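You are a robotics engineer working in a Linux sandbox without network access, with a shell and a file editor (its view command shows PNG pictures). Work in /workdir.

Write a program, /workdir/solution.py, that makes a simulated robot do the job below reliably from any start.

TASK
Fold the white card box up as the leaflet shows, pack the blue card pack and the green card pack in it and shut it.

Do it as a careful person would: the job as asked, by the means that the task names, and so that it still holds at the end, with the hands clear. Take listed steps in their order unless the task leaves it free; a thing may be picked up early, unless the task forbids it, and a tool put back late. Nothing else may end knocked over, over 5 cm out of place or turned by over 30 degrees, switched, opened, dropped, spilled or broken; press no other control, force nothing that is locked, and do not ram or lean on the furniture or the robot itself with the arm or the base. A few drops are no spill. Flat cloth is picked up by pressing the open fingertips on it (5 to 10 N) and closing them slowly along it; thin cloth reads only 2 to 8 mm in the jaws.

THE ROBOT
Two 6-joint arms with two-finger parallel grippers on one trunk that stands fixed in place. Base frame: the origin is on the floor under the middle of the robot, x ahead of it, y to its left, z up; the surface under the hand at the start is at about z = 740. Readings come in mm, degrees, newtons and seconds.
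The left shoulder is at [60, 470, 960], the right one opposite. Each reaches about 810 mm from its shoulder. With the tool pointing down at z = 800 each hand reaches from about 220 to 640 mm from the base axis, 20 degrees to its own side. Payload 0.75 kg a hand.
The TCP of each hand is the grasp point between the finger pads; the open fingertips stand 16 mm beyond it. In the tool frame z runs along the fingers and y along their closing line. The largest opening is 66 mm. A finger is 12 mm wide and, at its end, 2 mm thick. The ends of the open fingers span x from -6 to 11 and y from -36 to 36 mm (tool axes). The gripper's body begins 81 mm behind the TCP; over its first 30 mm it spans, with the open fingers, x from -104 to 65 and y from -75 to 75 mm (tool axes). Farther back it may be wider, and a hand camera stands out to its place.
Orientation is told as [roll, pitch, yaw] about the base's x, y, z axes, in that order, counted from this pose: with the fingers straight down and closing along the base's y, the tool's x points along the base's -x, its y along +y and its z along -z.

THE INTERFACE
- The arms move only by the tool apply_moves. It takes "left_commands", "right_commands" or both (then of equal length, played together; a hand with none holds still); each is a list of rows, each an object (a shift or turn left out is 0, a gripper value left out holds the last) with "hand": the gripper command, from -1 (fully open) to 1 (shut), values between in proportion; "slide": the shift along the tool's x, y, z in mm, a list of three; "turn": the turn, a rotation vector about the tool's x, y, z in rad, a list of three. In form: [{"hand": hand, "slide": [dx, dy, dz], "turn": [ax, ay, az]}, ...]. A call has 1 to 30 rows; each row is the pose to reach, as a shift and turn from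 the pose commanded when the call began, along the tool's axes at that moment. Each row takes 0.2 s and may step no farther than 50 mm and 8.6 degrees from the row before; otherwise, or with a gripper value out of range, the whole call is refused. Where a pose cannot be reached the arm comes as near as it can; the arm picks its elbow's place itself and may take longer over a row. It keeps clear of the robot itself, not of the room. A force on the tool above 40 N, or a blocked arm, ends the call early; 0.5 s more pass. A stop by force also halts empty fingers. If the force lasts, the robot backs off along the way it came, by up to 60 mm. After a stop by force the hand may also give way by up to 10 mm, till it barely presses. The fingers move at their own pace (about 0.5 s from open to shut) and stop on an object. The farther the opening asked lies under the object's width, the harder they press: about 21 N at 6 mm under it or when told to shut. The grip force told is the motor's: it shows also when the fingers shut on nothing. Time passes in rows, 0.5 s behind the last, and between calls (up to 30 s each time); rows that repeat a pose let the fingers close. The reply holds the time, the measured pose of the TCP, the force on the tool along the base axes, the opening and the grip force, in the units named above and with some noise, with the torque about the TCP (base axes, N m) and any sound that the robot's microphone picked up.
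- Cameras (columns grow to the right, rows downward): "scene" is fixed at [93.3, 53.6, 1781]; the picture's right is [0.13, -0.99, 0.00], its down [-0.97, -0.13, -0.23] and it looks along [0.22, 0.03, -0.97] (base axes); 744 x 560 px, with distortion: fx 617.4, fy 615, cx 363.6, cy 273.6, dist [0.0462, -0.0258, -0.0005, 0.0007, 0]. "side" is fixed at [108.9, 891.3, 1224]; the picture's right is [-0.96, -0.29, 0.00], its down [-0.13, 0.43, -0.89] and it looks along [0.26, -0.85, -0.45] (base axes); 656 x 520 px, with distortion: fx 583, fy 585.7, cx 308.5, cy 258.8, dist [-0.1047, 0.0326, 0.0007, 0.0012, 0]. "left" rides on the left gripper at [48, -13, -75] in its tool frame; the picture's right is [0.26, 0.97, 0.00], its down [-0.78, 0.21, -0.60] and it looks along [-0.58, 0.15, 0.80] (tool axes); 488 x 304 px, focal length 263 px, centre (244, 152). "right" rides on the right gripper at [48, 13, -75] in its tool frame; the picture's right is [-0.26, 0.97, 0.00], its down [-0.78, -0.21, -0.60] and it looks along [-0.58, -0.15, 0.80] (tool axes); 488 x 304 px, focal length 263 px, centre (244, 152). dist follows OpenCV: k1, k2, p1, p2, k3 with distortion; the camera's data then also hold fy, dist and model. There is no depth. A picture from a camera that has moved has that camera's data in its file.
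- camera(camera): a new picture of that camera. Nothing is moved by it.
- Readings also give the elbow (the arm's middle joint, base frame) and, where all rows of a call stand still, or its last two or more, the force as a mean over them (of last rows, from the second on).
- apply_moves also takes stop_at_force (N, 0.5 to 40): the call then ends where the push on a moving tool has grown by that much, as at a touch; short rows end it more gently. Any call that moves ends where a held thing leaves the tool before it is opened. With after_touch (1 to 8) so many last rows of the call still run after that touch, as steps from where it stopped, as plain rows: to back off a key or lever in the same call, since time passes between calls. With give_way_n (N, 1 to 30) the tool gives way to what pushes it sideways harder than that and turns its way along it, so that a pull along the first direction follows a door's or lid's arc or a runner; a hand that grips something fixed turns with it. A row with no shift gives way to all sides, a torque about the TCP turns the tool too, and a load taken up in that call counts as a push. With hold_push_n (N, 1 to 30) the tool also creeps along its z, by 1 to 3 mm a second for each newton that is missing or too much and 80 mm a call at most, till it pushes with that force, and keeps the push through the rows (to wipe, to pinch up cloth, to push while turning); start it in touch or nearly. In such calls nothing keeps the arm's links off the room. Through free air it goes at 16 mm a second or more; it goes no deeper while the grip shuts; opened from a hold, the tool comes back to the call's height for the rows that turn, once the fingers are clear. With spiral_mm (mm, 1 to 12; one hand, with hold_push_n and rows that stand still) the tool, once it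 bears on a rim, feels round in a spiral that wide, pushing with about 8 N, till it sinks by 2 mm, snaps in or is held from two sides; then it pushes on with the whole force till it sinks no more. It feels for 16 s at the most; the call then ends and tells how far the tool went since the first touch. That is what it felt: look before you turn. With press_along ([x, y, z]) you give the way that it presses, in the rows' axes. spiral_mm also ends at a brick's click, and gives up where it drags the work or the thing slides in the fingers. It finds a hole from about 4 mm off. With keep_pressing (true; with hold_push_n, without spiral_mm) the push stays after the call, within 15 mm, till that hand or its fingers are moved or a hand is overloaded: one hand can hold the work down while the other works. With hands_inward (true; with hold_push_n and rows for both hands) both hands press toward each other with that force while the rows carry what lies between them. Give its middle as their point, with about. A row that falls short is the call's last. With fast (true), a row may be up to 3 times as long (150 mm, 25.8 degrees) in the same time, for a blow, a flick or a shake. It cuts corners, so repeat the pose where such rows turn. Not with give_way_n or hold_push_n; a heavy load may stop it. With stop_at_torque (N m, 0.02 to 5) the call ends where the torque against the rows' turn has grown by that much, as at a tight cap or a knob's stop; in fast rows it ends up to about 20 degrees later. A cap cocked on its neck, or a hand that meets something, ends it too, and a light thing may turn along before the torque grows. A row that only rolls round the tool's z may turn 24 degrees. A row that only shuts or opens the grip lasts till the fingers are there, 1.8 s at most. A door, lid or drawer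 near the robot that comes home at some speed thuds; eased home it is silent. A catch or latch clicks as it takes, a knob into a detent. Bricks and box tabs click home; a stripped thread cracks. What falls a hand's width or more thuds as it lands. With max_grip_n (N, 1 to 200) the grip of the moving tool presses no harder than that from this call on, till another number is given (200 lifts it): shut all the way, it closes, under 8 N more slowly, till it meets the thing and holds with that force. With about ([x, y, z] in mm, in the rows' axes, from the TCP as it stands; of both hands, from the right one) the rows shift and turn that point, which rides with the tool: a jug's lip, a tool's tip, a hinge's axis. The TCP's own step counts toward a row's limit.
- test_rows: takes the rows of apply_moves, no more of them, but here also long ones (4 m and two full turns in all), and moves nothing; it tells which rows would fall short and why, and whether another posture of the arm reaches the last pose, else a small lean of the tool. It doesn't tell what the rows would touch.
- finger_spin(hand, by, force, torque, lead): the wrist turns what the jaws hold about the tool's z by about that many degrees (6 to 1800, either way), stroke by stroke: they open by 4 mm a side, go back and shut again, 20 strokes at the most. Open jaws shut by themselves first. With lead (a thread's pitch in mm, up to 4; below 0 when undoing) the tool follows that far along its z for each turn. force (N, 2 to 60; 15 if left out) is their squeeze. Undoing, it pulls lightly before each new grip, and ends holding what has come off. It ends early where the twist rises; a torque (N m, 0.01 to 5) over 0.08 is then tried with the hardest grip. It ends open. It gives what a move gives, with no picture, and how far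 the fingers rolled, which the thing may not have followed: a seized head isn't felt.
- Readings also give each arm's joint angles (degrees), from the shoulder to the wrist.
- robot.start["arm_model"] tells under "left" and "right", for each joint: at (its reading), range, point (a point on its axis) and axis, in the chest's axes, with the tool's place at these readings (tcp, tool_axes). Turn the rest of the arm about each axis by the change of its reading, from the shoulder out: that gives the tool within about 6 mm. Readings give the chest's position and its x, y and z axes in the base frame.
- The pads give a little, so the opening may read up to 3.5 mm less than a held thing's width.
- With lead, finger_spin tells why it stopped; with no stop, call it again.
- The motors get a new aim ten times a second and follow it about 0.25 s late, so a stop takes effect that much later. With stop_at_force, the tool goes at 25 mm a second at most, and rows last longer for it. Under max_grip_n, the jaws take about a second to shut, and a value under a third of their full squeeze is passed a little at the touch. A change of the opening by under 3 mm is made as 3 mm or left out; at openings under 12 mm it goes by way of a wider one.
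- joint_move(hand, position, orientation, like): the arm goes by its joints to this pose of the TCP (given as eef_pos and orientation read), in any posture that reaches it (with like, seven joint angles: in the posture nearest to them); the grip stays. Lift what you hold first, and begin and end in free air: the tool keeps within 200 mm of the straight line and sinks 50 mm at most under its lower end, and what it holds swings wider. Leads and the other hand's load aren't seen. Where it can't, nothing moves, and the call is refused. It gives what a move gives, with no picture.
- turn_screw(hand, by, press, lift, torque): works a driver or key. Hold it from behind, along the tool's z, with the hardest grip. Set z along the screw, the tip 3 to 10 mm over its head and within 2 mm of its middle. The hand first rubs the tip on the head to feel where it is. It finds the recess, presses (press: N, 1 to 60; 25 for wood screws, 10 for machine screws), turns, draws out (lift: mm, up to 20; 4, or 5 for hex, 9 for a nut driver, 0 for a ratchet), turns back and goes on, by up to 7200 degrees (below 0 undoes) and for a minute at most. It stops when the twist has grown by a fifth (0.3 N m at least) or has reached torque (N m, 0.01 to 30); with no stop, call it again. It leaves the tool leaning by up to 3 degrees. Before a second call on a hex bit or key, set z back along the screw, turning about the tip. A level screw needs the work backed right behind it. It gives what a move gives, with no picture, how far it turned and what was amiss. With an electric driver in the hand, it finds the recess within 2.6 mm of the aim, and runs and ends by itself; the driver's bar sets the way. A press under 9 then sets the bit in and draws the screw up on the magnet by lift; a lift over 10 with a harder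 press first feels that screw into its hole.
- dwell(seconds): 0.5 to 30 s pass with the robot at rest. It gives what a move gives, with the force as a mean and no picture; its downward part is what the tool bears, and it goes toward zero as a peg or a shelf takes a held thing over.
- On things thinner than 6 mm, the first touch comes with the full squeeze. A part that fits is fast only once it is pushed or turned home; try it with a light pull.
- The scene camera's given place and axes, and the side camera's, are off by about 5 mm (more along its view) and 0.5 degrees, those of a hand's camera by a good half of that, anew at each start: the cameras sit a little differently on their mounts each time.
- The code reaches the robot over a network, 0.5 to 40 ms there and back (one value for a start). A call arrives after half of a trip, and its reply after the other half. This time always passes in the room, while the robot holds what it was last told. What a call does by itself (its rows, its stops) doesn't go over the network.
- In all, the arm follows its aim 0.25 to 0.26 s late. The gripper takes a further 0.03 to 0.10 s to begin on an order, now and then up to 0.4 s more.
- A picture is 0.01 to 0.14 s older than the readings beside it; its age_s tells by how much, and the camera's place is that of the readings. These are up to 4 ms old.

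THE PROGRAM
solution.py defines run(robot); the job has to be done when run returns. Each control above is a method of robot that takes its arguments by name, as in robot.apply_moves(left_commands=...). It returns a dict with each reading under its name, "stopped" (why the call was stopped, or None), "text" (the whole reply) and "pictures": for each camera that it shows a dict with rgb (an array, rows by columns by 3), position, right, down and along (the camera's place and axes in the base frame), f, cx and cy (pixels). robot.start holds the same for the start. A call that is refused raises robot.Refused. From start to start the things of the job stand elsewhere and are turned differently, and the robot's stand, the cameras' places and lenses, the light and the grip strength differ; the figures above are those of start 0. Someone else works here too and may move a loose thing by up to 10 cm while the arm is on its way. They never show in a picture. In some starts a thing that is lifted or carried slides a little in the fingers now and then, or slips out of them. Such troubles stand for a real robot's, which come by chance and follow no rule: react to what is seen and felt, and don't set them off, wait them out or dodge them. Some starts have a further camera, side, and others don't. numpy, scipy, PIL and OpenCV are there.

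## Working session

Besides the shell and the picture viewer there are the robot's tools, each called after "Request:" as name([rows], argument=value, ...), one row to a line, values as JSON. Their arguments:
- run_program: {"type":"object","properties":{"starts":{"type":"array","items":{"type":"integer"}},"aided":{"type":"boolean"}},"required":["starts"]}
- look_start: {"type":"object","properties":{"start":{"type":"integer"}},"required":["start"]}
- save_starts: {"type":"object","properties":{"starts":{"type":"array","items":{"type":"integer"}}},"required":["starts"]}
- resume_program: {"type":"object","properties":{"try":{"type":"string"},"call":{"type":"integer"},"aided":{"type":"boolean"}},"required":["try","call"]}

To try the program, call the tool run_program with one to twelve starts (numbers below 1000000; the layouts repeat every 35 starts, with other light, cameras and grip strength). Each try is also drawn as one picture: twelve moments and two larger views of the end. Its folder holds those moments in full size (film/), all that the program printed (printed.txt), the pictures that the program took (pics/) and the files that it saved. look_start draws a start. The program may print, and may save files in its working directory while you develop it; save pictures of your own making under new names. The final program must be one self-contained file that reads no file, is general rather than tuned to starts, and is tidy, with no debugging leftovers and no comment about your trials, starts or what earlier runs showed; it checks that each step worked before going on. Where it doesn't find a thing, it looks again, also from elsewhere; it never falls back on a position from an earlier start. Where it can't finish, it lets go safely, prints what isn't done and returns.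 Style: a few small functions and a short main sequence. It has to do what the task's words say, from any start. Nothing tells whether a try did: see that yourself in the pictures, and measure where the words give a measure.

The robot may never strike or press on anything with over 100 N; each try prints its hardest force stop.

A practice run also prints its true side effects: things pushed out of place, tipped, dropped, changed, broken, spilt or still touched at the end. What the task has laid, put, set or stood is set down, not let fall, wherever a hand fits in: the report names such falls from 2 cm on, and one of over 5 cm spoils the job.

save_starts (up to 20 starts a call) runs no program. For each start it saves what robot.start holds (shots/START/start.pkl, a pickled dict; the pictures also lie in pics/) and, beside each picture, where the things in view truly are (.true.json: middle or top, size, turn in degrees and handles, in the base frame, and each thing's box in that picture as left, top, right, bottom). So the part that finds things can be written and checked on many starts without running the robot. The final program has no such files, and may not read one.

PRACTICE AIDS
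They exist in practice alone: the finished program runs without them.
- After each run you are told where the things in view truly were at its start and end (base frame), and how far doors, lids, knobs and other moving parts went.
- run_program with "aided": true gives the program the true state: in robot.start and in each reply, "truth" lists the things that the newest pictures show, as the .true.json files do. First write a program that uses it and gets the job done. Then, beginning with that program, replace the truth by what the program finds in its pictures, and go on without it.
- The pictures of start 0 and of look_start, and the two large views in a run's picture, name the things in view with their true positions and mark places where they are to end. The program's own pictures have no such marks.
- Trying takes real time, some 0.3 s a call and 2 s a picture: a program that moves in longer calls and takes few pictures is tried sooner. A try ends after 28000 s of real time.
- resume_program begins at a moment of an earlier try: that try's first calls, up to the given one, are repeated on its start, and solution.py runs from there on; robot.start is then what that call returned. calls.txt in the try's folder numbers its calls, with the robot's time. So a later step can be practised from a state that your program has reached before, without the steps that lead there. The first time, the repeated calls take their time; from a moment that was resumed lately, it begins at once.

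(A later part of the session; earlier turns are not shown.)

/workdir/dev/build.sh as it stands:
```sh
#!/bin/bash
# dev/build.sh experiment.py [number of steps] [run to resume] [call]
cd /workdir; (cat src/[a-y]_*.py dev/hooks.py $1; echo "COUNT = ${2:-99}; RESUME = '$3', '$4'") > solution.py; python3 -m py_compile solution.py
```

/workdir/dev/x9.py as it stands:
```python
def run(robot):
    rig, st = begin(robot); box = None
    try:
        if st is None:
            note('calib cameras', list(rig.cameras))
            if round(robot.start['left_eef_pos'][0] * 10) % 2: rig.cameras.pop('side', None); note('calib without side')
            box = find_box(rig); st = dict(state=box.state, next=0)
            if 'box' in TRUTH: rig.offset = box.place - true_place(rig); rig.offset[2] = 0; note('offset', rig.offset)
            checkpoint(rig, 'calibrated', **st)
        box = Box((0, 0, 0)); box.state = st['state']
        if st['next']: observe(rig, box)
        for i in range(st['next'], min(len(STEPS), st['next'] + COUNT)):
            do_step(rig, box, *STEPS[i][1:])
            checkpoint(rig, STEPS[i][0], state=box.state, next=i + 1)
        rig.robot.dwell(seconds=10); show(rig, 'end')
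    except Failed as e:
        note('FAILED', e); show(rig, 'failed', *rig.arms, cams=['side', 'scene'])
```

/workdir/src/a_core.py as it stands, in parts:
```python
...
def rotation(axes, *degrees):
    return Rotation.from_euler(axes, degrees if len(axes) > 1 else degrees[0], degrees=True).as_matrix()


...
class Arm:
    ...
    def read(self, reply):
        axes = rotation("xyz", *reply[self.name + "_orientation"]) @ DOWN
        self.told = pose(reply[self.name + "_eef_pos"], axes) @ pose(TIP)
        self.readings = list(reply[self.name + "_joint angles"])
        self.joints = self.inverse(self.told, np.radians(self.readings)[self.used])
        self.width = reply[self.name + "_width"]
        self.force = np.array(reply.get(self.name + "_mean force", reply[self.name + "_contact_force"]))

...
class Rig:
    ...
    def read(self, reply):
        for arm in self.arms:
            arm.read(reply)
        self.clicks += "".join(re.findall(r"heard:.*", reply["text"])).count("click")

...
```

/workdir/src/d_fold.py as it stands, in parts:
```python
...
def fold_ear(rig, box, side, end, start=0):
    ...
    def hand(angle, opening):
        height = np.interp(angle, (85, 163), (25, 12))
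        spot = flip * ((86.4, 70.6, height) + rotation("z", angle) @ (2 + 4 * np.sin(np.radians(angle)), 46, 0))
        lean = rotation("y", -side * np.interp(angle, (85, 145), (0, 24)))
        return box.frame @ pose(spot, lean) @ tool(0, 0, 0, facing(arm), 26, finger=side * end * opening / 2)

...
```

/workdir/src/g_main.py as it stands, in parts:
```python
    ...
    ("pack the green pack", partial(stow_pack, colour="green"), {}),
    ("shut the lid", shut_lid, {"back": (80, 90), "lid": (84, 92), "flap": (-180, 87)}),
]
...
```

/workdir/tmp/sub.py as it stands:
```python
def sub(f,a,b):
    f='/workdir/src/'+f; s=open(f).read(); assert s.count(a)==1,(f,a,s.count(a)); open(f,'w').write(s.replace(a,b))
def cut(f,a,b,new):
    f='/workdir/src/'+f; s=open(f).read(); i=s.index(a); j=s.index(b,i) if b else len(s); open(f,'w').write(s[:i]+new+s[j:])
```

```bash
cd /workdir && cat src/e_lid.py src/f_pack.py; cat dev/hooks.py dev/x11.py
```

```text
# ---------------------------------------------------------------- the lid

def carry(rig, box, place):
    """Take the tray by a side wall and draw it over the table."""
    grip = take_side(rig, box, rig.right)
    rig.move({rig.right: [on_table(*stop) @ grip for stop in np.linspace(box.place, place, 4)]}, 70, rest=2)
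    rig.settle(rig.right, within=3)
    let_go(rig, rig.right)


def on_lid(box, arm, tilt, back, lid, radius, flap=None):
    """Fingertips on the outside of the lid, or else of its flap, for these angles of the creases."""
    spot = np.array([0, radius, -5])
    if flap is not None:
        spot = (0, 138, 0) + rotation("x", flap) @ (0, radius, -3)
    spot = rotation("x", back) @ ((0, 58, 0) + rotation("x", lid) @ spot)
    return box.frame @ tool(*(spot + (20, 74.1, CARD / 2)), facing(arm), tilt)


def raise_back(rig, box, edge):
    """Push the back wall upright, with the left fingers under the lid, which ends at edge."""
    left = rig.left
    for way in ((12, 30), (50, 70), (87,)):
        rig.move({left: [on_lid(box, left, 58, back, 10, edge - 150 - back / 12) for back in way]}, 70, rest=2)
        show(rig, 'over', left, frame=box.frame)


def fold_back(rig, box):
    left, right = rig.arms
    bring_box(rig, box, HOME, carry)
    get_under(rig, box, left, 20, 319)
    raise_back(rig, box, 319)
    rig.move({left: [box.frame @ tool(20, y, z, -90, 55) for y, z in ((220, 170), (350, 110))]}, 200)
    let_go(rig, right)


def lay_lid_open(rig, box):
    """Lay the lid back on the table, where its wings can be folded."""
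    left, right = rig.arms
    take_side(rig, box, right)
    way = [box.frame @ tool(*rotation("x", back) @ (-30, 120, 6) + (0, 74, 0), -90, 15) for back in (60, 45, 25, 0)]
    travel(rig, {left: box.frame @ tool(-30, 170, 260, -90, 55)}, 260, {left: 24})
    rig.move({left: way}, 80)
    rig.move({}, pushes={left: (0, 0, -8)})
    rig.wait(12)
    show(rig, 'laid', left, frame=box.frame)
    let_go(rig, right)


def fold_wing(rig, box, side):
    left, right = rig.arms
    bring_box(rig, box, (338, -190, 0) if side > 0 else (360, -190, -7), carry)
    crease = Crease(box, left, 82 * side, 230, 90 - 90 * side, 49, -90, 30)
    hold(rig, box, right, -35 * side, 200, 26, 30)
    pry_up(rig, crease, right)
    lift_off(rig, right)
    hold(rig, box, right, -35 * side, 158, 16, 30)
    fold_over(rig, crease, right, 147)
    lift_off(rig, right)


def fold_flap(rig, box):
    left, right = rig.arms
    get_under(rig, box, left, 20, 319)
    let_go(rig, right)
    hold(rig, box, right, 0, 205, 24, 40)
    show(rig, 'held', left, frame=box.frame)
    for way in ((30, 45), (60, 85), (115,)):
        rig.move({left: [on_lid(box, left, 58, 0, 0, 35, flap) for flap in way]}, 30, pushes={left: (0, -5, 0)})
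        show(rig, 'flap', left, frame=box.frame)
    rig.wait(8)
    rig.move({left: on_lid(box, left, 55, 0, 0, 45, 35)}, pushes={left: (0, 0, 0)})


def astride_hinge(box, lid, tilt, opening):
    """The left hand with its upper finger on the lid and its lower one behind the back wall."""
    spot = rotation("x", 90 + lid) @ (0, 48, -CARD / 2) + (0, 74.1, 58 + CARD / 2)
    return box.frame @ tool(*spot, -90, tilt, 90, -opening / 2)


def block_front(rig, box):
    """Set the right fingers before the front wall, so that the box cannot slide away from the left hand."""
    before, against = [box.frame @ tool(0, y, 28, 90, 56) for y in (-100, -79)]
    travel(rig, {rig.right: before}, widths={rig.right: OPEN})
    rig.move({rig.right: against}, 40)


def swing_flat_lid(rig, box):
    """Raise the back by the lid, then crease the lid over the tray."""
    left, right = rig.arms
    bring_box(rig, box, HOME, carry)
    get_under(rig, box, left, 20, 271)
    let_go(rig, right)
    block_front(rig, box)
    raise_back(rig, box, 271)
    rig.move({left: astride_hinge(box, -3, 58, 20)}, 40, widths={left: 20})
    show(rig, 'spun', left, frame=box.frame)
    rig.move({left: [astride_hinge(box, *stop, 59) for stop in ((5, 56), (25, 50), (45, 45))]}, 25, widths={left: 59},
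             pushes={left: (0, -3, -2), right: (0, 3, 0)}, rest=2)
    show(rig, 'lid', left, right, frame=box.frame)


def swing_creased_lid(rig, box):
    """Raise the back by itself: a push on a creased lid would jam its wings on the ears."""
    left, right = rig.arms
    way = [box.frame @ tool(*rotation("x", back) @ (0, 44, -3) + (0, 74.1, 0), -90, 50, 90)
           for back in (35, 55, 75, 90)]
    block_front(rig, box)
    travel(rig, {left: shifted(way[0], y=150)}, widths={left: 0})
    rig.move({left: way[0]}, 60)
    show(rig, 'behind', left, frame=box.frame)
    rig.move({left: way + [shifted(way[-1], z=20)]}, 25, pushes={left: (0, -2, 0), right: (0, 2, 0)}, rest=2)
    show(rig, 'back up', left, frame=box.frame)
    rig.move({left: astride_hinge(box, 50, 44, 59)}, 20, widths={left: 59}, rest=2)
    show(rig, 'lid', left, right, frame=box.frame)


def tuck_flap(rig, box):
    left, right = rig.arms
    rig.move({left: astride_hinge(box, 62, 41, 59)}, 25, pushes={left: (0, -3, -2)}, rest=2)
    rig.wait(6)
    show(rig, 'lid over', left, frame=box.frame)
    round_flap = [box.frame @ tool(10, -120, z, 90, 52) for z in (45, 135)]
    rig.move({right: round_flap + [on_lid(box, right, 50, 90, 60, 32, 20)]}, 80, widths={right: 40},
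             pushes={right: (0, 0, 0), left: (0, 0, -2)})
    show(rig, 'right up', right, left, frame=box.frame)
    for lid, flap, radius, push, weight in ((61, 70, 34, 0, 2), (61, 90, 33, 2, 2), (61, 112, 31, 4, 2),
                                            (70, 107, 22, 4, 5), (78, 102, 18, 4, 5)):
        rig.move({right: on_lid(box, right, 52, 90, lid, radius, flap), left: astride_hinge(box, lid, 41, 59)}, 20,
                 pushes={right: (0, push, 0), left: (0, -push, -weight)}, rest=2)
        show(rig, 'tuck', right, left, frame=box.frame)
        if (right.pose - right.goal)[2, 3] > 8:
            raise Failed("the flap has come down on the front wall")
    rig.move({right: [shifted(right.goal, y=-20, z=4), shifted(right.goal, y=-20, z=45)]}, 50,
             pushes={right: (0, 0, 0), left: (0, 0, -5)})
    show(rig, 'released', right, frame=box.frame)


def shut_lid(rig, box):
    left, right = rig.arms
    angle = box.state["back"] + box.state["lid"]
    if angle < 163:
        (swing_flat_lid if angle < 45 else swing_creased_lid)(rig, box)
        tuck_flap(rig, box)
    rig.move({right: [on_lid(box, right, 45, 90, lid, 120) for lid in (64, 80, 89)]}, 30, rest=2)
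    show(rig, 'down', right, frame=box.frame)
    rig.move({}, pushes={right: (0, 0, -2), left: (0, 0, 0)}, rest=4)
    show(rig, 'press', right, frame=box.frame)
    rig.move({left: left.goal @ pose((0, 6, -40))})
    rig.wait(10)
    show(rig, 'pressed', right, frame=box.frame)


# ---------------------------------------------------------------- the packs

SLOTS = {"blue": (31, 8), "green": (-31, 8)}  # where the packs go, in the box's frame
BUSY = [(150, 520, -275, 335), (345, 420, -355, 460), (-100, 235, -900, 900)]  # the box, low hands, the robot


def locate_pack(rig, colour):
    """The pack's place, and the arm that is nearer to it."""
    place = search(rig, f"the {colour} pack", lambda views: find_pack(views, colour))
    compare_pack(rig, colour, place)
    return place, rig.left if place[1] > 0 else rig.right


def lies_well(arm, x, y, margin):
    """Whether a pack here is out of the way of the folding and within easy reach."""
    return arm.stretch(tool(x, y, TABLE_Z, 0)) + margin < 600 and not any(
        x0 - margin < x < x1 + margin and y0 - margin < y < y1 + margin for x0, x1, y0, y1 in BUSY)


def free_spot(rig, arm, place):
    """The bare piece of table nearest to the pack where it would lie well, if there is one."""
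    view, xs, ys = overview(rig)[0], np.arange(200, 640, 5.0), np.arange(-640, 700, 5.0)
    distance = np.hypot(xs[:, None] - place[0], ys - place[1])
    bare = np.float32((view.from_above(view.card_or_table(), xs, ys, TABLE_Z) < 0) | (distance < 65))
    spots = [(distance[i, j], xs[i], ys[j]) for i, j in np.argwhere(cv2.blur(bare, (21, 21), borderType=0) > 0.97)
             if distance[i, j] < 350 and lies_well(arm, xs[i], ys[j], 65)]
    return min(spots)[1:] if spots else None


def slide_pack_aside(rig, box, colour):
    """If the pack lies badly, draw it over the table with the fingertips to where it lies well."""
    for _ in range(3):
        place, arm = locate_pack(rig, colour)
        if box.height_under(place) or lies_well(arm, *place[:2], 50) or not (spot := free_spot(rig, arm, place)):
            return
        note('aside', colour, place, spot)
        start = shifted(aim(arm, on_table(0, 0, 0), max(place[0], 228), place[1], 0), z=PACK[2] - 4.5)
        drag(rig, {arm: [start, shifted(start, *(spot - place[:2]))]}, 8, 0.25, 20)
        observe(rig, box)


def take_pack(rig, box, colour):
    """Look at the pack from close by, then grip it by its long sides. Gives the arm that holds it."""
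    place, arm = locate_pack(rig, colour)
    base = box.height_under(place)

    def hand(back, height):
        least = facing(arm) / 3 - 90
        return tool(*place[:2], TABLE_Z + height, least + (place[2] - least) % 180) @ pose((back, 0, 0))

    travel(rig, {arm: hand(20, 75 + base)}, 120, {arm: OPEN})
    rig.move({arm: arm.goal}, rest=2)
    closer = find_pack([rig.look(arm.name)], colour, base + PACK[2])
    compare_pack(rig, colour, closer, 'close')
    if closer is None or np.linalg.norm((closer - place)[:2]) > 20:
        raise Failed(f"the {colour} pack is no longer where it was")
    place = closer
    rig.move({arm: [hand(0, 70 + base), hand(0, 28 + base)]})
    rig.settle(arm, within=1.5)
    rig.move({arm: hand(0, 4 + base)}, 40, rest=2)
    if (arm.pose - arm.goal)[2, 3] > 7:
        raise Failed("a finger has come down on something")
    rig.move({}, widths={arm: 0}, rest=4, max_grip_n=12)
    show(rig, 'gripped', arm)
    check_grip(arm)
    return arm


def check_grip(arm):
    if not PACK[1] - 4 < arm.width < PACK[1] + 2:
        raise Failed("the pack is not in the fingers")


def stow_pack(rig, box, colour):
    bring_box(rig, box, HOME, carry)
    slide_pack_aside(rig, box, colour)
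    arm = take_pack(rig, box, colour)
    slot = box.frame @ tool(*SLOTS[colour], CARD + 4, facing(arm))
    travel(rig, {arm: shifted(slot, z=70)}, 120 if arm.goal[1, 3] > slot[1, 3] else 85)
    check_grip(arm)
    rig.move({arm: shifted(slot, z=14)}, 60)
    rig.move({arm: slot}, 25, pushes={arm: (0, 0, -3)}, rest=2)
    show(rig, 'set', arm)
    check_grip(arm)
    rig.move({}, widths={arm: 61}, pushes={arm: (0, 0, 0)}, rest=2, max_grip_n=200)
    lift_off(rig, arm, height=120)
    observe(rig, box)
    x, y = box.local(locate_pack(rig, colour)[0])
    if abs(x) > 68 or abs(y) > 55:
        raise Failed(f"the {colour} pack does not lie in the box")


# ================================================================ development hooks
import pickle, glob, os, json
np.set_printoptions(suppress=True, precision=1, linewidth=220)
SH = {'white card box': 'box', 'wall top': 'rim', 'front wall': 'F', 'inner wall': 'in', 'right front ear': 'eFF', 'left front ear': 'eNF', 'right back ear': 'eFB', 'left back ear': 'eNB',
      'lid': 'lid', 'right side': 'SF', 'left side': 'SN', 'back wall': 'B', 'right lid wing': 'wF', 'left lid wing': 'wN', 'lid flap': 'flap'}
ORDER = 'SF SN eFF eNF eFB eNB F rim in B lid wF wN flap'.split()
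TRUTH = {}
def note(*a):
    with open('log.txt', 'a') as f: print(*a, file=f)
def boxpts(x0, x1, y0, y1, z0, z1, d=8):
    g = np.stack(np.meshgrid(*[np.linspace(a, b, int((b - a) / d) + 2) for a, b in ((x0, x1), (y0, y1), (z0, z1))]), -1).reshape(-1, 3)
    return g[((g == [x0, y0, z0]) | (g == [x1, y1, z1])).any(1)]
BODY = np.concatenate([boxpts(-33, 35, -75, 75, -108, -76), boxpts(-108, -58, -22, 22, -143, -95), boxpts(-58, 22, -16, 16, -135, -108), boxpts(-30, 30, -38, 38, -200, -130)]) - TIP
def hand_points(arm, width):
    s = 13 if arm.name == 'right' else -13
    P = [BODY, boxpts(42, 66, s - 11, s + 13, -95, -69) - TIP]
    for z in np.arange(0, 93, 4.0):
        x0, x1 = np.interp(z, [0, 66, 75, 92], [-4.8, -28, -20, -20]), np.interp(z, [0, 26, 55, 64, 75, 92], [4.9, 10.3, 19, 28, 20, 20])
        y0, y1 = 0.09 * min(z, 70), np.interp(z, [0, 26, 50, 70], [1.5, 12.2, 21, 25])
        for sg in (1, -1): P.append([(x, sg * (width / 2 + y), -z) for x in np.linspace(x0, x1, 5) for y in (y0, (y0 + y1) / 2, y1)])
    return np.concatenate(P)
def clearance(rig, poses=None, widths=None):
    from scipy.spatial import cKDTree
    P = [apply(poses[i] if poses else a.pose, hand_points(a, widths[i] if widths else a.width)) for i, a in enumerate(rig.arms)]
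    out = {'hands': cKDTree(P[0]).query(P[1])[0].min()}
    for p, n in zip(P, 'LR'):
        out[n + 'plate'] = np.hypot(np.maximum(p[:, 0] - 176, 0), np.maximum(np.abs(p[:, 2] - 808) - 26, 0)).min()
        out[n + 'leaf'] = np.maximum((495 - p[:, 0]) * 0.81 + (p[:, 2] - 740) * 0.59, -115 - p[:, 1]).min()
        out[n + 'table'] = p[:len(BODY) + 60, 2].min() - 740
    return out
class Spy:
    def __init__(s, robot): s.r = robot; s.start = robot.start; s.Refused = robot.Refused; s.t = robot.start.get('t', 0); s.n = 0; s.seen = {}; s.take(robot.start)
    def take(s, r):
        if 't' in r: s.t = r['t']; s.seen = {}; s.last = {k: v for k, v in r.items() if k not in ('pictures', 'truth')}
        for t in r.get('truth', []):
            k = SH.get(t['name'].replace('white card box ', ''), t['name']); TRUTH[k] = s.seen[k] = t
    def __getattr__(s, name):
        def call(**kw):
            r = getattr(s.r, name)(**kw); s.n += 1; s.take(r)
            if name != 'camera':
                extra = [l for l in r['text'].split('\n') if not l.startswith(('t:', 'left_', 'right_', 'chest', 'stops so', 'head pan')) and 'joints allow' not in l]
                if extra: note('   !! call', s.n, str(extra)[:330])
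            return r
        return call
def angles(rig):
    s = rig.robot.seen; o = ''
    if 'box' in s: o = 'box%s %.0f t%.0f ' % (np.array(s['box']['centre']).astype(int), s['box']['yaw'], s['box'].get('tilt', 0))
    return o + ' '.join('%s=%.0f' % (k, s[k]['now']) for k in ORDER if k in s and abs(s[k]['now']) > 0.9)
def show(rig, tag, *arms, cams=(), frame=None):
    for c in cams:
        if c in rig.cameras: rig.look(c)
    F = np.linalg.inv(frame) if frame is not None else pose((0, 0, -740))
    o = '%d %s' % (rig.robot.n, tag)
    for a in arms:
        o += ' %s%s e%s F%s w%.0f' % (a.name[0].upper(), (F @ a.pose)[:3, 3], F[:3, :3] @ (a.pose - a.goal)[:3, 3], a.force.round().astype(int), a.width)
    note(o, '|', angles(rig))
_send = Rig.send
def send(rig, *a):
    ok = _send(rig, *a)
    c = {k: int(v) for k, v in clearance(rig).items() if v < 8}
    if c: note('   near', rig.robot.n, c)
    with open('trace.pkl', 'ab') as f:
        pickle.dump(dict(n=rig.robot.n, t=rig.robot.t, truth=dict(rig.robot.seen), moved=[x.name for x in a[0]], **{x.name: {k: getattr(x, k) for k in 'joints zero goal_joints drag trim push force width goal pose command'.split()} for x in rig.arms}), f)
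    return ok
Rig.send = send
SAVED = {}
_look = Rig.look
def look(rig, name):
    v = _look(rig, name); v.n = rig.robot.n
    with open('views.pkl', 'ab') as f:
        pickle.dump(dict(n=v.n, name=name, white=v.white, backdrop=np.packbits(v.camera.backdrop) if np.any(v.camera.backdrop) and not SAVED.get(name) and not SAVED.update({name: 1}) else None, frame=v.frame, carrier=v.carrier, truth=dict(rig.robot.seen), arms=[(a.joints + a.zero, a.width) for a in rig.arms]), f)
    return v
Rig.look = look
def checkpoint(rig, tag, **extra):
    r = rig.robot.dwell(seconds=0.5)
    d = dict(arms=[dict(a.__dict__) for a in rig.arms], cameras={k: (c.mount, c.white, c.backdrop) for k, c in rig.cameras.items()}, extra=extra, n=rig.robot.n, truth=TRUTH, more={k: v for k, v in rig.__dict__.items() if k not in ('robot', 'arms', 'left', 'right', 'cameras', 'views')})
    import gzip; pickle.dump(d, gzip.open('cp_%.1f_%.1f_%.1f.pkz' % (r['t'], r['left_eef_pos'][0], r['right_eef_pos'][0]), 'wb'))
    note('CHECKPOINT', tag, 'call', rig.robot.n, 't', r['t'])
def begin(robot):
    import gzip
    spy = Spy(robot); r = robot.start
    if r['t'] == 0: return Rig(spy), None
    d = next(d for f in glob.glob('/workdir/runs/%s/cp_*.pkz' % RESUME[0]) if (d := pickle.load(gzip.open(f, 'rb')))['n'] == int(RESUME[1])); note('resumed', RESUME)
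    rig = Rig.__new__(Rig); rig.views = []; rig.__dict__.update(d['more']); rig.robot = spy; spy.n = d['n']; rig.adrift = True
    for k, v in d['truth'].items(): TRUTH.setdefault(k, v)
    rig.left, rig.right = rig.arms = Arm.__new__(Arm), Arm.__new__(Arm)
    for a, s in zip(rig.arms, d['arms']): a.opening = OPEN; a.__dict__.update(s); a.read(r)
    rig.cameras = {k: Camera(getattr(rig, k, None)) for k in d['cameras']}
    for k, c in rig.cameras.items(): c.mount, c.white, c.backdrop = d['cameras'][k]
    return rig, d['extra']
def true_place(rig):
    b = TRUTH['box']; ys = [b['yaw']]
    if 'B' in rig.robot.seen: ys.append(np.degrees(np.arctan2(TRUTH['B']['axis'][1], TRUTH['B']['axis'][0])))
    return np.array([b['centre'][0], b['centre'][1], np.mean(ys)]) + getattr(rig, 'offset', 0)
LONG = dict(SF='far side', SN='near side', eFF='far front ear', eNF='near front ear', eFB='far back ear', eNB='near back ear', F='front', rim='rim', B='back', lid='lid', wF='far wing', wN='near wing', flap='flap'); LONG['in'] = 'inner'
def compare(rig, box):
    o = '%d observe %s' % (rig.robot.n, box.place)
    s = rig.robot.seen
    if 'box' in s and hasattr(rig, 'offset'): o += ' err%s' % (box.place - true_place(rig))
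    note(o, ' '.join('%s:%.0f%s' % (k, box.state[LONG[k]], '/%.0f' % s[k]['now'] if k in s else '') for k in ORDER if abs(box.state[LONG[k]] - LAST.get(k, 0)) > 5 or k in s and abs(box.state[LONG[k]] - s[k]['now']) > 7))
    LAST.update({k: box.state[LONG[k]] for k in ORDER})
LAST = {}
def compare_pack(rig, colour, place, tag=''):
    t = rig.robot.seen.get(colour + ' card pack')
    if place is None: return note(rig.robot.n, 'pack', colour, tag, 'not found')
    if tag or np.abs(place - LAST.get(colour, 0))[:2].max() > 6:
        note(rig.robot.n, 'pack', colour, tag, place, 'err%s' % ((place - (*t['centre'][:2], t['yaw']) - rig.offset + 90) % 180 - 90) if t else '')
    LAST[colour] = place
def ear_trial(rig, box, side, end, zs, leans=(0, 24), top=160):
    arm = rig.left if end > 0 else rig.right
    flip = np.array([side, end, 1]); key = 'e' + 'NF'[side > 0] + 'FB'[end > 0]; sk = 'S' + 'NF'[side > 0]
    def hand(angle, opening):
        spot = flip * ((86.4, 70.6, np.interp(angle, (0, 85, 163), zs)) + rotation("z", angle) @ (2 + 4 * np.sin(np.radians(angle)), 46, 0))
        lean = rotation("y", -side * np.interp(angle, (85, 145), leans))
        return box.frame @ pose(spot, lean) @ tool(0, 0, 0, facing(arm), 26, finger=side * end * opening / 2)
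    def tell(tag):
        s = rig.robot.seen; F = np.linalg.inv(box.frame)
        note(rig.robot.n, key, tag, 'side %.0f ear %.0f' % (s.get(sk, {}).get('now', -99), s.get(key, {}).get('now', -99)), 'e', (F[:3, :3] @ (arm.pose - arm.goal)[:3, 3]).round().astype(int), 'F', arm.force.round().astype(int))
    def sweep(*angles, effort=1 / 28):
        openings = np.interp(angles, (0, 30, 85, 110), (50, 30, 30, 0))
        pushes = [box.frame[:3, :3] @ (flip * (rotation("z", angle) @ (-effort * angle, 0, 0))) for angle in angles]
        rig.move({arm: list(map(hand, angles, openings))}, 45, widths={arm: openings}, pushes={arm: pushes}); tell(angles[-1])
    note('trial', zs, leans)
    travel(rig, {arm: hand(-45, 50)}, widths={arm: 50})
    sweep(0, 30, 60); sweep(85); sweep(110); sweep(135); sweep(148); sweep(top)
    sweep(130, 110, effort=1 / 70)
    rig.wait(7)
    rig.move({arm: hand(70, 0)}, pushes={arm: (0, 0, 0)})
    lift_off(rig, arm); tell('after')
def run(robot):
    rig, st = begin(robot); left, right = rig.arms
    box = Box((0, 0, 0)); box.state = st['state']; observe(rig, box)
    bring_box(rig, box, HOME, slide)
    hold(rig, box, rig.right, 0, -55, 38)
    for t in TRIALS[:2]: ear_trial(rig, box, *t)
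    observe(rig, box, {'far side': 75, 'near side': 75, 'far back ear': 88, 'near back ear': 88})
    hold(rig, box, rig.left, 0, 57, 38, 0)
    for t in TRIALS[2:]: ear_trial(rig, box, *t)
TRIALS = [(1, 1, (24, 24, 12), (0, 24), 163), (-1, 1, (13, 13, 13), (0, 24), 155), (1, -1, (20, 26, 20), (0, 24), 163), (-1, -1, (24, 24, 12), (0, 24), 155)]
```

```bash
cd /workdir && mkdir -p old/v6 && cp src/*.py old/v6/ && python3 - <<'E'
exec(open('tmp/sub.py').read())
sub('d_fold.py','''        height = np.interp(angle, (85, 163), (25, 12))
        spot = flip * ((86.4, 70.6, height) + rotation("z", angle) @ (2 + 4 * np.sin(np.radians(angle)), 46, 0))
''','''        radius, height = np.interp(angle, (-48, 0, 110, 150), (46, 42, 39, 46)), np.interp(angle, (85, 163), (25, 12))
        spot = flip * ((86.4, 70.6, height) + rotation("z", angle) @ (2 + 4 * np.sin(np.radians(angle)), radius, 0))
''')
sub('g_main.py','{"back": (80, 90), "lid": (84, 92), "flap": (-180, 87)}','{"back": (72, 90), "lid": (80, 92), "flap": (-180, 87)}')
E
dev/log.sh 060_start72 'ear|observe|RETRY' | head -30; diff old/v5/d_fold.py old/v6/d_fold.py | head -60; dev/build.sh dev/x9.py 1 060_start72 142
```

```text
===== runs/060_start72
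41 [324.4 216.2 27.6] err[ 0.5 0. -0.4]
48 [327.1 7.7 1.8] err[-1.8 1.4 -0.2]
54 [321.1 -12. -0.6] err[-1.8 0.7 -0.6]
75 [321.2 -19.4 -2. ] err[-2.7 0.4 0. ] SF:82
82 [345.4 -12.6 20.5] err[-2.5 0.2 -0.5]
88 [352. -9.8 23.9] err[-1.8 -0. -1.1]
109 [357.5 -14.3 25.2] err[-2.4 0.5 -0.8] SN:82
116 [361.5 -16.2 5.6] err[-2.4 -0.4 -0.4]
122 [358.2 -11. 1.8] err[-2.6 1.8 -0.2]
127 ear L[82.1 30.9 16.9] e[12.2 3.4 4.9] F[-3 2 1] w0 | box[361 -10 741] 2 t0 SF=73 SN=82 eFB=169
134 ear L[-79.1 22.9 14.4] e[-15.5 -7.6 1. ] F[-1 3 3] w0 | SN=69 eFB=87 eNB=172
141 [359.5 -10.4 1.6] err[-2.4 0.4 -0.4] SF:72 SN:68 eFB:88 eNB:88
 near 147 {'hands': 1}
147 ear R[ 66. -11.6 24.4] e[-3.9 15.9 12.4] F[-5 3 4] w0 | SF=68 eFF=153 eNB=90
154 ear R[-78.7 -22.5 14.2] e[-15.1 8. 0.9] F[ 0 -3 2] w0 | eFF=69 eNF=172
161 [360.7 -11.8 1.6] err[-2.2 -0. -0.4] eFF:70/69 eNF:90
RETRY None ['far front ear']
 near 166 {'hands': 4}
166 ear R[ 70.6 -12.4 27.7] e[ 0.7 15.2 15.7] F[-4 2 7] w0 | box[364 -12 741] 2 t0 SF=46 eFF=126 eNF=90
173 [362. -13.2 1.6] err[-2.9 0.6 -0.4] eFF:61/60
RETRY None ['far front ear']
178 ear R[ 84. -31. 19.3] e[14.1 -3.5 7.3] F[-2 -2 1] w0 | box[368 -13 741] 5 t0 SF=70 eFF=73
185 [367.4 -13.6 3.9] err[-2.5 1.1 -1.1]
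RETRY None ['far front ear']
191 [358.7 -9.9 0.9] err[-3.2 1.9 -0.1]
196 ear R[ 83.7 -32. 19.3] e[13.7 -4.5 7.3] F[-1 -2 1] w0 | box[369 -8 741] 6 t0 SF=82
203 [367.4 -9. 5.7] err[-2.5 -0.2 -0.3] SF:82
RETRY None ['far front ear']
FAILED not folded far enough: far front ear
78c78
< def pry_up(rig, crease, holder, thrust=14, top=52):
---
> def pry_up(rig, crease, holder):
86,87c86,88
<     for angles in ([0], [7, 14, 21], np.linspace(30, top, 3)):
<         forces = np.array([crease.force(a, thrust * (1 - a / 250), np.interp(a, (0, 7, 21, 60), (-3, 1.5, 4, 3))) for a in angles])
---
>     for angles in ([0], [7, 14, 21], [30, 41, 52]):
>         lifts = np.interp(angles, (0, 7, 21, 60), (-3, 1.5, 4, 3))
>         forces = np.array([crease.force(a, 14 * (1 - a / 250), lift) for a, lift in zip(angles, lifts)])
106c107,108
<     rig.move({arm: [crease.hand(radius, a) for a in np.linspace(top, 70, 4)]}, 50, pushes={arm: (0, 0, 0), holder: weight})
---
>     rig.move({arm: [crease.hand(radius, a) for a in np.linspace(top, 70, 4)]}, 50,
>              pushes={arm: (0, 0, 0), holder: weight})
130c132,133
<         spot = flip * ((86.4, 70.6, 13) + rotation("z", angle) @ (2 + 4 * np.sin(np.radians(angle)), 46, 0))
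---
>         height = np.interp(angle, (85, 163), (25, 12))
>         spot = flip * ((86.4, 70.6, height) + rotation("z", angle) @ (2 + 4 * np.sin(np.radians(angle)), 46, 0))
139c142
<     travel(rig, {arm: hand(start - 35, 50)}, widths={arm: 50})
---
>     travel(rig, {arm: hand(start - 48, 63)}, widths={arm: 63})
198c201
<     """Push the front wall upright by its far end, and on, so that the crease along its top gives before the next one."""
---
>     """Push the front wall upright by its far end, and on until the crease along its top gives."""
210,211c213,216
<     for way, push in (([(15, 0), (35, 0)], 1), ([(55, 5), (75, 10)], 3), ([(88, 15)], 5), ([(90, 35)], 5), ([(90, 55)], 4)):
<         rig.move({right: [hand(*stop) for stop in way]}, 40, pushes={right: (0, push, 0), left: (0, -push, -16)}, rest=2)
---
>     for way, push in (([(15, 0), (35, 0)], 1), ([(55, 5), (75, 10)], 3), ([(88, 15)], 5),
>                       ([(90, 35)], 5), ([(90, 55)], 4)):
>         rig.move({right: [hand(*stop) for stop in way]}, 40, rest=2,
>                  pushes={right: (0, push, 0), left: (0, -push, -16)})
248,250c253,257
<     for way in ([(50, 30, 48, 32, 62), (70, 40, 48, 26, 62), (84, 55, 48, 18, 62), (85, 75, 48, 14, 62), (85, 90, 48, 10, 62)],
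<                 [(86, 110, 47, 6, 62), (87, 130, 46, 2, 56), (88, 150, 45, -2, 42)]):
<         rig.move({right: [on_inner_wall(box, *stop) for stop in way]}, 30, widths={right: [stop[-1] for stop in way]}, rest=2)
---
>     up = [(50, 30, 48, 32, 62), (70, 40, 48, 26, 62), (84, 55, 48, 18, 62), (85, 75, 48, 14, 62), (85, 90, 48, 10, 62)]
>     over = [(86, 110, 47, 6, 62), (87, 130, 46, 2, 56), (88, 150, 45, -2, 42)]
>     for way in (up, over):
>         rig.move({right: [on_inner_wall(box, *stop) for stop in way]}, 30, rest=2,
>                  widths={right: [stop[-1] for stop in way]})
```

Request:
resume_program(try="060_start72", call=142, aided=true)

```text
start 72: the program ran to its end; ended at 451 s after 26 calls; force stops 0; side effects: none; picture: runs/061_start72/film.png
truly, at the start (base frame, mm): white card box middle [323.0, 218.0, 741.0], turned 28.0 degrees; blue card pack middle [406.0, -138.0, 748.0], turned 37.0 degrees; white card box inside top [322.0, 220.0, 743.0], turned 28.0 degrees; green card pack middle [422.0, 516.0, 748.0], turned 63.0 degrees; white card box left front ear middle [268.0, 76.0, 741.0], turned to -0.0 degrees (shut 90.0, open 0.0); white card box wall top middle [387.0, 99.0, 741.0], turned to -0.0 degrees (shut 90.0, open 0.0); white card box inner wall middle [402.0, 71.0, 741.0], turned to -0.0 degrees (shut 90.0, open 0.0); white card box front wall middle [371.0, 127.0, 741.0], turned to -0.0 degrees (shut 90.0, open 0.0); white card box left side middle [221.0, 164.0, 741.0], turned to -0.0 degrees (shut 90.0, open 0.0); white card box right back ear middle [377.0, 361.0, 741.0], turned to 0.0 degrees (shut 90.0, open 0.0); white card box right lid wing middle [318.0, 448.0, 741.0], turned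 to 0.0 degrees (shut 90.0, open 0.0); white card box back wall middle [274.0, 309.0, 741.0], turned to -0.0 degrees (shut 90.0, open 0.0); white card box lid middle [228.0, 396.0, 741.0], turned to -0.0 degrees (shut 90.0, open 0.0); white card box right side middle [425.0, 273.0, 741.0], turned to -0.0 degrees (shut 90.0, open 0.0); white card box lid flap middle [184.0, 478.0, 741.0], turned to 0.0 degrees (shut 90.0, open 0.0); white card box right front ear middle [472.0, 185.0, 741.0], turned to -0.0 degrees (shut 90.0, open 0.0)
truly, at the end (base frame, mm): white card box middle [362.0, -11.0, 742.0], turned 2.0 degrees; blue card pack middle [491.0, -343.0, 748.0], turned 36.0 degrees; white card box inside top [362.0, -10.0, 743.0], turned 2.0 degrees; green card pack middle [422.0, 516.0, 748.0], turned 63.0 degrees; white card box lid flap middle [351.0, 283.0, 742.0], turned to 0.0 degrees (shut 90.0, open 0.0); corner carton middle [660.0, -355.0, 762.0], turned -94.0 degrees; white card box inner wall middle [369.0, -179.0, 742.0], turned to 0.0 degrees (shut 90.0, open 0.0); white card box wall top middle [367.0, -147.0, 742.0], turned to -0.0 degrees (shut 90.0, open 0.0); white card box lid middle [354.0, 190.0, 742.0], turned to -0.0 degrees (shut 90.0, open 0.0); wax tin middle [660.0, -250.0, 767.0], turned -79.0 degrees; white card box right lid wing middle [458.0, 197.0, 742.0], turned to 0.1 degrees (shut 90.0, open 0.0); leaflet middle [641.0, 235.0, 873.0], turned -88.0 degrees; white card box front wall middle [366.0, -114.0, 742.0], turned to 0.0 degrees (shut 90.0, open 0.0); white card box left lid wing middle [250.0, 189.0, 742.0], turned to 0.1 degrees (shut 90.0, open 0.0); chalk tub middle [740.0, 630.0, 777.0], turned -96.0 degrees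; white card box right front ear middle [432.0, -81.0, 778.0], turned to 87.3 degrees (shut 90.0, open 0.0)
truly, parts that move: white card box left front ear turns from 90 (shut) to 0 (open) degrees: -0 at the start, -6.7 to 172 on the way, 89.7 at the end; white card box wall top turns from 90 (shut) to 0 (open) degrees: -0 at the start, -0.1 to 0.1 on the way, -0 at the end; white card box inner wall turns from 90 (shut) to 0 (open) degrees: -0 at the start, -0 to 0.2 on the way, 0 at the end; white card box front wall turns from 90 (shut) to 0 (open) degrees: -0 at the start, -0 to -0 on the way, 0 at the end; white card box left side turns from 90 (shut) to 0 (open) degrees: -0 at the start, -0 to 138 on the way, 71.6 at the end; white card box right back ear turns from 90 (shut) to 0 (open) degrees: 0 at the start, -7.5 to 169.4 on the way, 86.7 at the end; white card box right lid wing turns from 90 (shut) to 0 (open) degrees: 0 at the start, 0 to 0.1 on the way, 0.1 at the end; white card box back wall turns from 90 (shut) to 0 (open) degrees: -0 at the start, -0 to -0 on the way, 0 at the end
```

```bash
cd /workdir && dev/log.sh 061_start72 'ear|observe|RETRY' | head -30; dev/build.sh dev/x9.py 1 060_start77 142; dev/log.sh 060_start77 'CHECK' | tail -1; python3 tmp/t5.py 2 '060*' | head -30; cat tmp/t5.py
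```

```text
===== runs/061_start72
147 [359.5 -10.4 1.6] err[-2.4 0.4 -0.4] SF:72 SN:68 eFB:88 eNB:88
152 ear R[ 82.8 -30.7 18.1] e[12.9 -3.2 6.1] F[-3 -2 1] w0 | box[362 -11 741] 2 t0 SF=73 SN=68 eFF=171 eFB=87 eNB=90
159 ear R[-78.6 -23.3 14.3] e[-15. 7.1 0.9] F[-1 -2 2] w0 | SN=72 eFF=87 eNF=172
166 [360.7 -11.8 1.6] err[-2.2 1. -0.4] eFF:86/87 eNF:88
checkpoints 167 least fit 0.98
checkpoints 33 80 106 135 least fit 1.01
52 o1 err1 e-2,-1.5 F9,6 | e-2,-2.2 F17,1 | e-1,-4.0 F16,-2 20 60 32
67 o11 err-0 e8,0.9 F22,21 | e-2,1.0 F17,4 | e-1,-3.0 F14,-3 17 11 11
67 o11 err0 e8,0.6 F20,20 | e-4,1.2 F16,4 | e-8,2.1 F11,-1 35 62 39
68 o-2 err1 e-0,1.6 F10,6 | e-1,0.7 F21,4 | e1,-4.0 F16,-3 16 58 31
69 o0 err1 e7,-1.9 F16,8 | e6,-3.0 F22,1 | e-27,6.8 F0,-3 - - -
69 o0 err2 e6,-1.7 F14,8 | e6,-2.8 F21,0 | e-27,7.4 F0,-2 1 1 1
69 o0 err3 e6,-1.8 F14,8 | e6,-3.0 F21,1 | e2,-4.5 F16,-3 16 54 28
70 o4 err1 e2,0.9 F11,10 | e-2,0.2 F16,3 | e-1,-4.8 F13,-3 16 49 25
71 o-4 err-0 e-2,0.9 F9,7 | e-2,0.1 F17,2 | e-1,-4.1 F14,-3 17 53 28
72 o1 err-2 e6,0.4 F14,11 | e-2,0.3 F17,2 | e-1,-3.7 F15,-3 17 54 28
73 o-10 err-0 e1,1.1 F10,10 | e-2,0.3 F17,8 | e-0,-5.0 F15,-2 16 54 28
74 o4 err-1 e3,1.1 F13,13 | e-1,0.4 F15,4 | e-0,-2.8 F14,-2 18 52 27
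75 o-8 err1 e6,0.8 F16,16 | e-0,0.3 F19,5 | e2,-5.5 F15,-3 15 52 26
76 o-0 err1 e0,1.1 F12,12 | e-1,0.4 F19,5 | e0,-1.8 F14,-3 19 52 27
77 o-1 err1 e2,1.3 F10,10 | e-2,0.3 F17,5 | e-0,-3.0 F14,-3 18 52 27
import glob,re,sys,numpy as np
num=lambda s:[float(x) for x in re.findall(r'-?\d+\.?\d*',s)]
def P(l): return [num(m) for m in re.findall(r'\[([^\]]*)\]',l)[:3]]
for run in sorted(sum([glob.glob('runs/'+p) for p in sys.argv[2:]],[])):
    step=0; off=''; L=open(run+'/log.txt').read().split('\n'); err=None
    for i,l in enumerate(L):
        if l.startswith('offset'): off=num(l)[:2]
        if l.startswith('CHECK'): step+=1
        if 'observe' in l and 'err' in l: err=P(l)[1]
        if ' beside ' in l and step==int(sys.argv[1]):
            R=[x for x in L[i:i+12] if re.match(r'\d+ (beside|pry|pried)',x)][:5]
            if len(R)<5: continue
            key={1:'SF',2:'SN',10:'wF',11:'wN'}[step]
            a=[(m[1] if (m:=re.search(key+r'=(-?\d+)',r)) else '-') for r in R[2:]]
            f=lambda r:'e%.0f,%.1f F%.0f,%.0f'%(P(r)[1][0],P(r)[1][2],np.hypot(*P(r)[2][:2]),P(r)[2][2])
            print(run[14:],'o%.0f err%.0f'%(off[0],err[0]),' | '.join(map(f,R[:3])),*a)
```

```bash
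cd /workdir && ls runs/060_start69 runs/060_start69/pics | head -80; dev/log.sh 060_start69 'beside|pry|pried|observe|RETRY' 60 190 | head -50
```

```text
runs/060_start69:
calls.txt
cp_1035.2_383.3_376.9.pkz
cp_1082.6_383.1_377.1.pkz
cp_1125.8_383.1_377.4.pkz
cp_1154.2_383.3_377.4.pkz
cp_1239.6_383.0_376.1.pkz
cp_198.8_383.4_375.3.pkz
cp_421.4_382.9_375.8.pkz
cp_510.5_383.7_375.2.pkz
cp_608.4_383.0_375.9.pkz
cp_662.0_383.0_376.0.pkz
cp_745.2_383.9_376.1.pkz
cp_76.3_381.7_381.7.pkz
cp_799.8_383.1_376.4.pkz
cp_837.9_383.8_377.4.pkz
cp_876.3_383.6_376.5.pkz
cp_958.6_382.9_376.5.pkz
film
film.png
log.txt
pics
printed.txt
solution.py
trace.pkl
views.pkl

runs/060_start69/pics:
000_left.json
000_left.png
000_right.json
000_right.png
000_scene.json
000_scene.png
000_side.json
000_side.png
005_scene.json
005_scene.png
006_side.json
006_side.png
008_left.json
008_left.png
011_left.json
011_left.png
013_left.json
013_left.png
016_left.json
016_left.png
018_left.json
018_left.png
021_left.json
021_left.png
025_right.json
025_right.png
028_right.json
028_right.png
030_right.json
030_right.png
033_right.json
033_right.png
035_right.json
035_right.png
038_right.json
038_right.png
042_scene.json
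042_scene.png
043_side.json
043_side.png
052_scene.json
052_scene.png
053_side.json
053_side.png
060_scene.json
060_scene.png
061_side.json
061_side.png
068_scene.json
068_scene.png
069_side.json
069_side.png
===== runs/060_start69
64 beside R[25.3 0.3 5. ] e[0.1 0.3 1.1] F[6 1 1] w66 L[-117.8 30.4 2.9] e[-1.4 0.4 -0.9] F[ 0 1 21] w40 | box[320 -15 741] 2 t0
65 pry 0 R[24.4 -0.1 4.9] e[-0.9 -0.1 0.1] F[18 3 -1] w66 | 
66 pry 21 R[21. -0.7 25.7] e[-0.4 -0.7 0.1] F[16 2 -1] w66 | SF=21
67 pry 52 R[ 2.6 -0.9 51.5] e[-0.4 -0.9 1. ] F[11 1 4] w66 | SF=53
69 pried | SF=27
81 [320.6 -15.2 0.7] err[ 1. -0.6 0.7] SF:82
88 [345. -12.6 21.3] err[ 0.5 -1. 0.3]
94 [352.9 -10.9 24.2] err[ 1.3 -0.3 0.2]
98 beside R[32.1 -0.7 2. ] e[ 6.9 -0.7 -1.9] F[-12 -10 8] w66 L[-115.5 -31.2 2.7] e[ 0.9 -1.2 -1.1] F[-1 4 21] w40 | box[352 -15 741] 24 t0 SF=81
99 pry 0 R[31.8 -0.5 1.8] e[ 6.5 -0.5 -3. ] F[-20 -10 1] w66 | 
100 pry 21 R[-5.3 17.6 32.4] e[-26.7 17.6 6.8] F[ 0 0 -3] w66 | 
101 pry 52 R[-11.6 13. 49.7] e[-14.5 13. -0.8] F[-1 0 -2] w66 | box[348 -18 741] 23 t0
103 pried | 
115 [352.6 -17.4 24.2] err[ 2.1 -0.8 0.2]
RETRY None ['near side']
119 beside R[31.6 -0.7 2.3] e[ 6.3 -0.7 -1.7] F[-11 -8 8] w66 L[-114.6 -30.7 2.9] e[ 1.8 -0.7 -0.9] F[-1 0 19] w40 | box[351 -22 741] 24 t0
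120 pry 0 R[31.4 -0.4 2. ] e[ 6.2 -0.4 -2.8] F[-19 -8 0] w66 | box[349 -23 741] 23 t0
121 pry 21 R[-5.5 17. 33. ] e[-26.9 17. 7.4] F[ 0 0 -2] w66 | 
122 pry 52 R[-11.9 12.8 51.2] e[-14.8 12.8 0.7] F[-1 -1 -2] w66 | 
124 pried | 
136 [352.3 -23.6 24.2] err[ 2.8 -1. 0.2]
RETRY None ['near side']
140 beside R[31.3 -1.2 2.2] e[ 6.1 -1.2 -1.8] F[-11 -9 8] w66 L[-115.2 -30.8 2.9] e[ 1.2 -0.8 -0.9] F[ 0 2 21] w40 | box[350 -28 741] 24 t0
141 pry 0 R[31.1 -1. 1.8] e[ 5.9 -1. -3. ] F[-19 -9 1] w66 | 
142 pry 21 R[23.4 1. 21.1] e[ 2.1 1. -4.5] F[-14 -7 -3] w66 | SN=16
143 pry 52 R[ 2.1 1.4 52.2] e[-0.9 1.4 1.7] F[-11 -7 8] w66 | SN=54
145 pried | SN=28
157 [357.7 -27. 26.6] err[2.2 0.6 0.6] SN:80/82
164 [366. -16.1 6.6] err[ 1.5 -0.5 0.6]
170 [358. -8.6 1.4] err[ 0.5 -0. 0.4]
189 [358.7 -8.9 1.5] err[ 0.2 -0.3 0.5] SF:74 SN:69 eFB:88 eNB:86
checkpoints 35 82 158 190 222 243 268 288 303 314 345 375 393 416 431 462 least fit 0.86
```

```bash
cd /workdir && ls runs/060_start69/pics | grep -E '^(09|11)'; python3 - <<'E'
from PIL import Image
import glob
a=Image.open(sorted(glob.glob('runs/060_start69/pics/09*_scene.png'))[-1]); b=Image.open(sorted(glob.glob('runs/060_start69/pics/09*_side.png'))[-1])
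im=Image.new('RGB',(a.width+b.width,a.height)); im.paste(a,(0,0)); im.paste(b,(a.width,0)); im.save('tmp/v.png')
E
```

```text
111_scene.json
111_scene.png
112_side.json
112_side.png
118_scene.json
118_scene.png
119_side.json
119_side.pngTraceback (most recent call last):
  File "<stdin>", line 3, in <module>
IndexError: list index out of range
```

View /workdir/tmp/v.png

```text
The path /workdir/tmp/v.png does not exist. Please provide a valid path.
```

```bash
cd /workdir && ls runs/060_start69/pics | grep -E 'scene.png' | head -12 | tr '\n' ' '; python3 - <<'E'
from PIL import Image
import glob
a=Image.open('runs/060_start69/pics/118_scene.png'); b=Image.open('runs/060_start69/pics/119_side.png')
im=Image.new('RGB',(a.width+b.width,a.height)); im.paste(a,(0,0)); im.paste(b,(a.width,0)); im.save('tmp/v.png')
E
```

```text
000_scene.png 005_scene.png 042_scene.png 052_scene.png 060_scene.png 068_scene.png 076_scene.png 103_scene.png 111_scene.png 118_scene.png 143_scene.png 167_scene.png 
```

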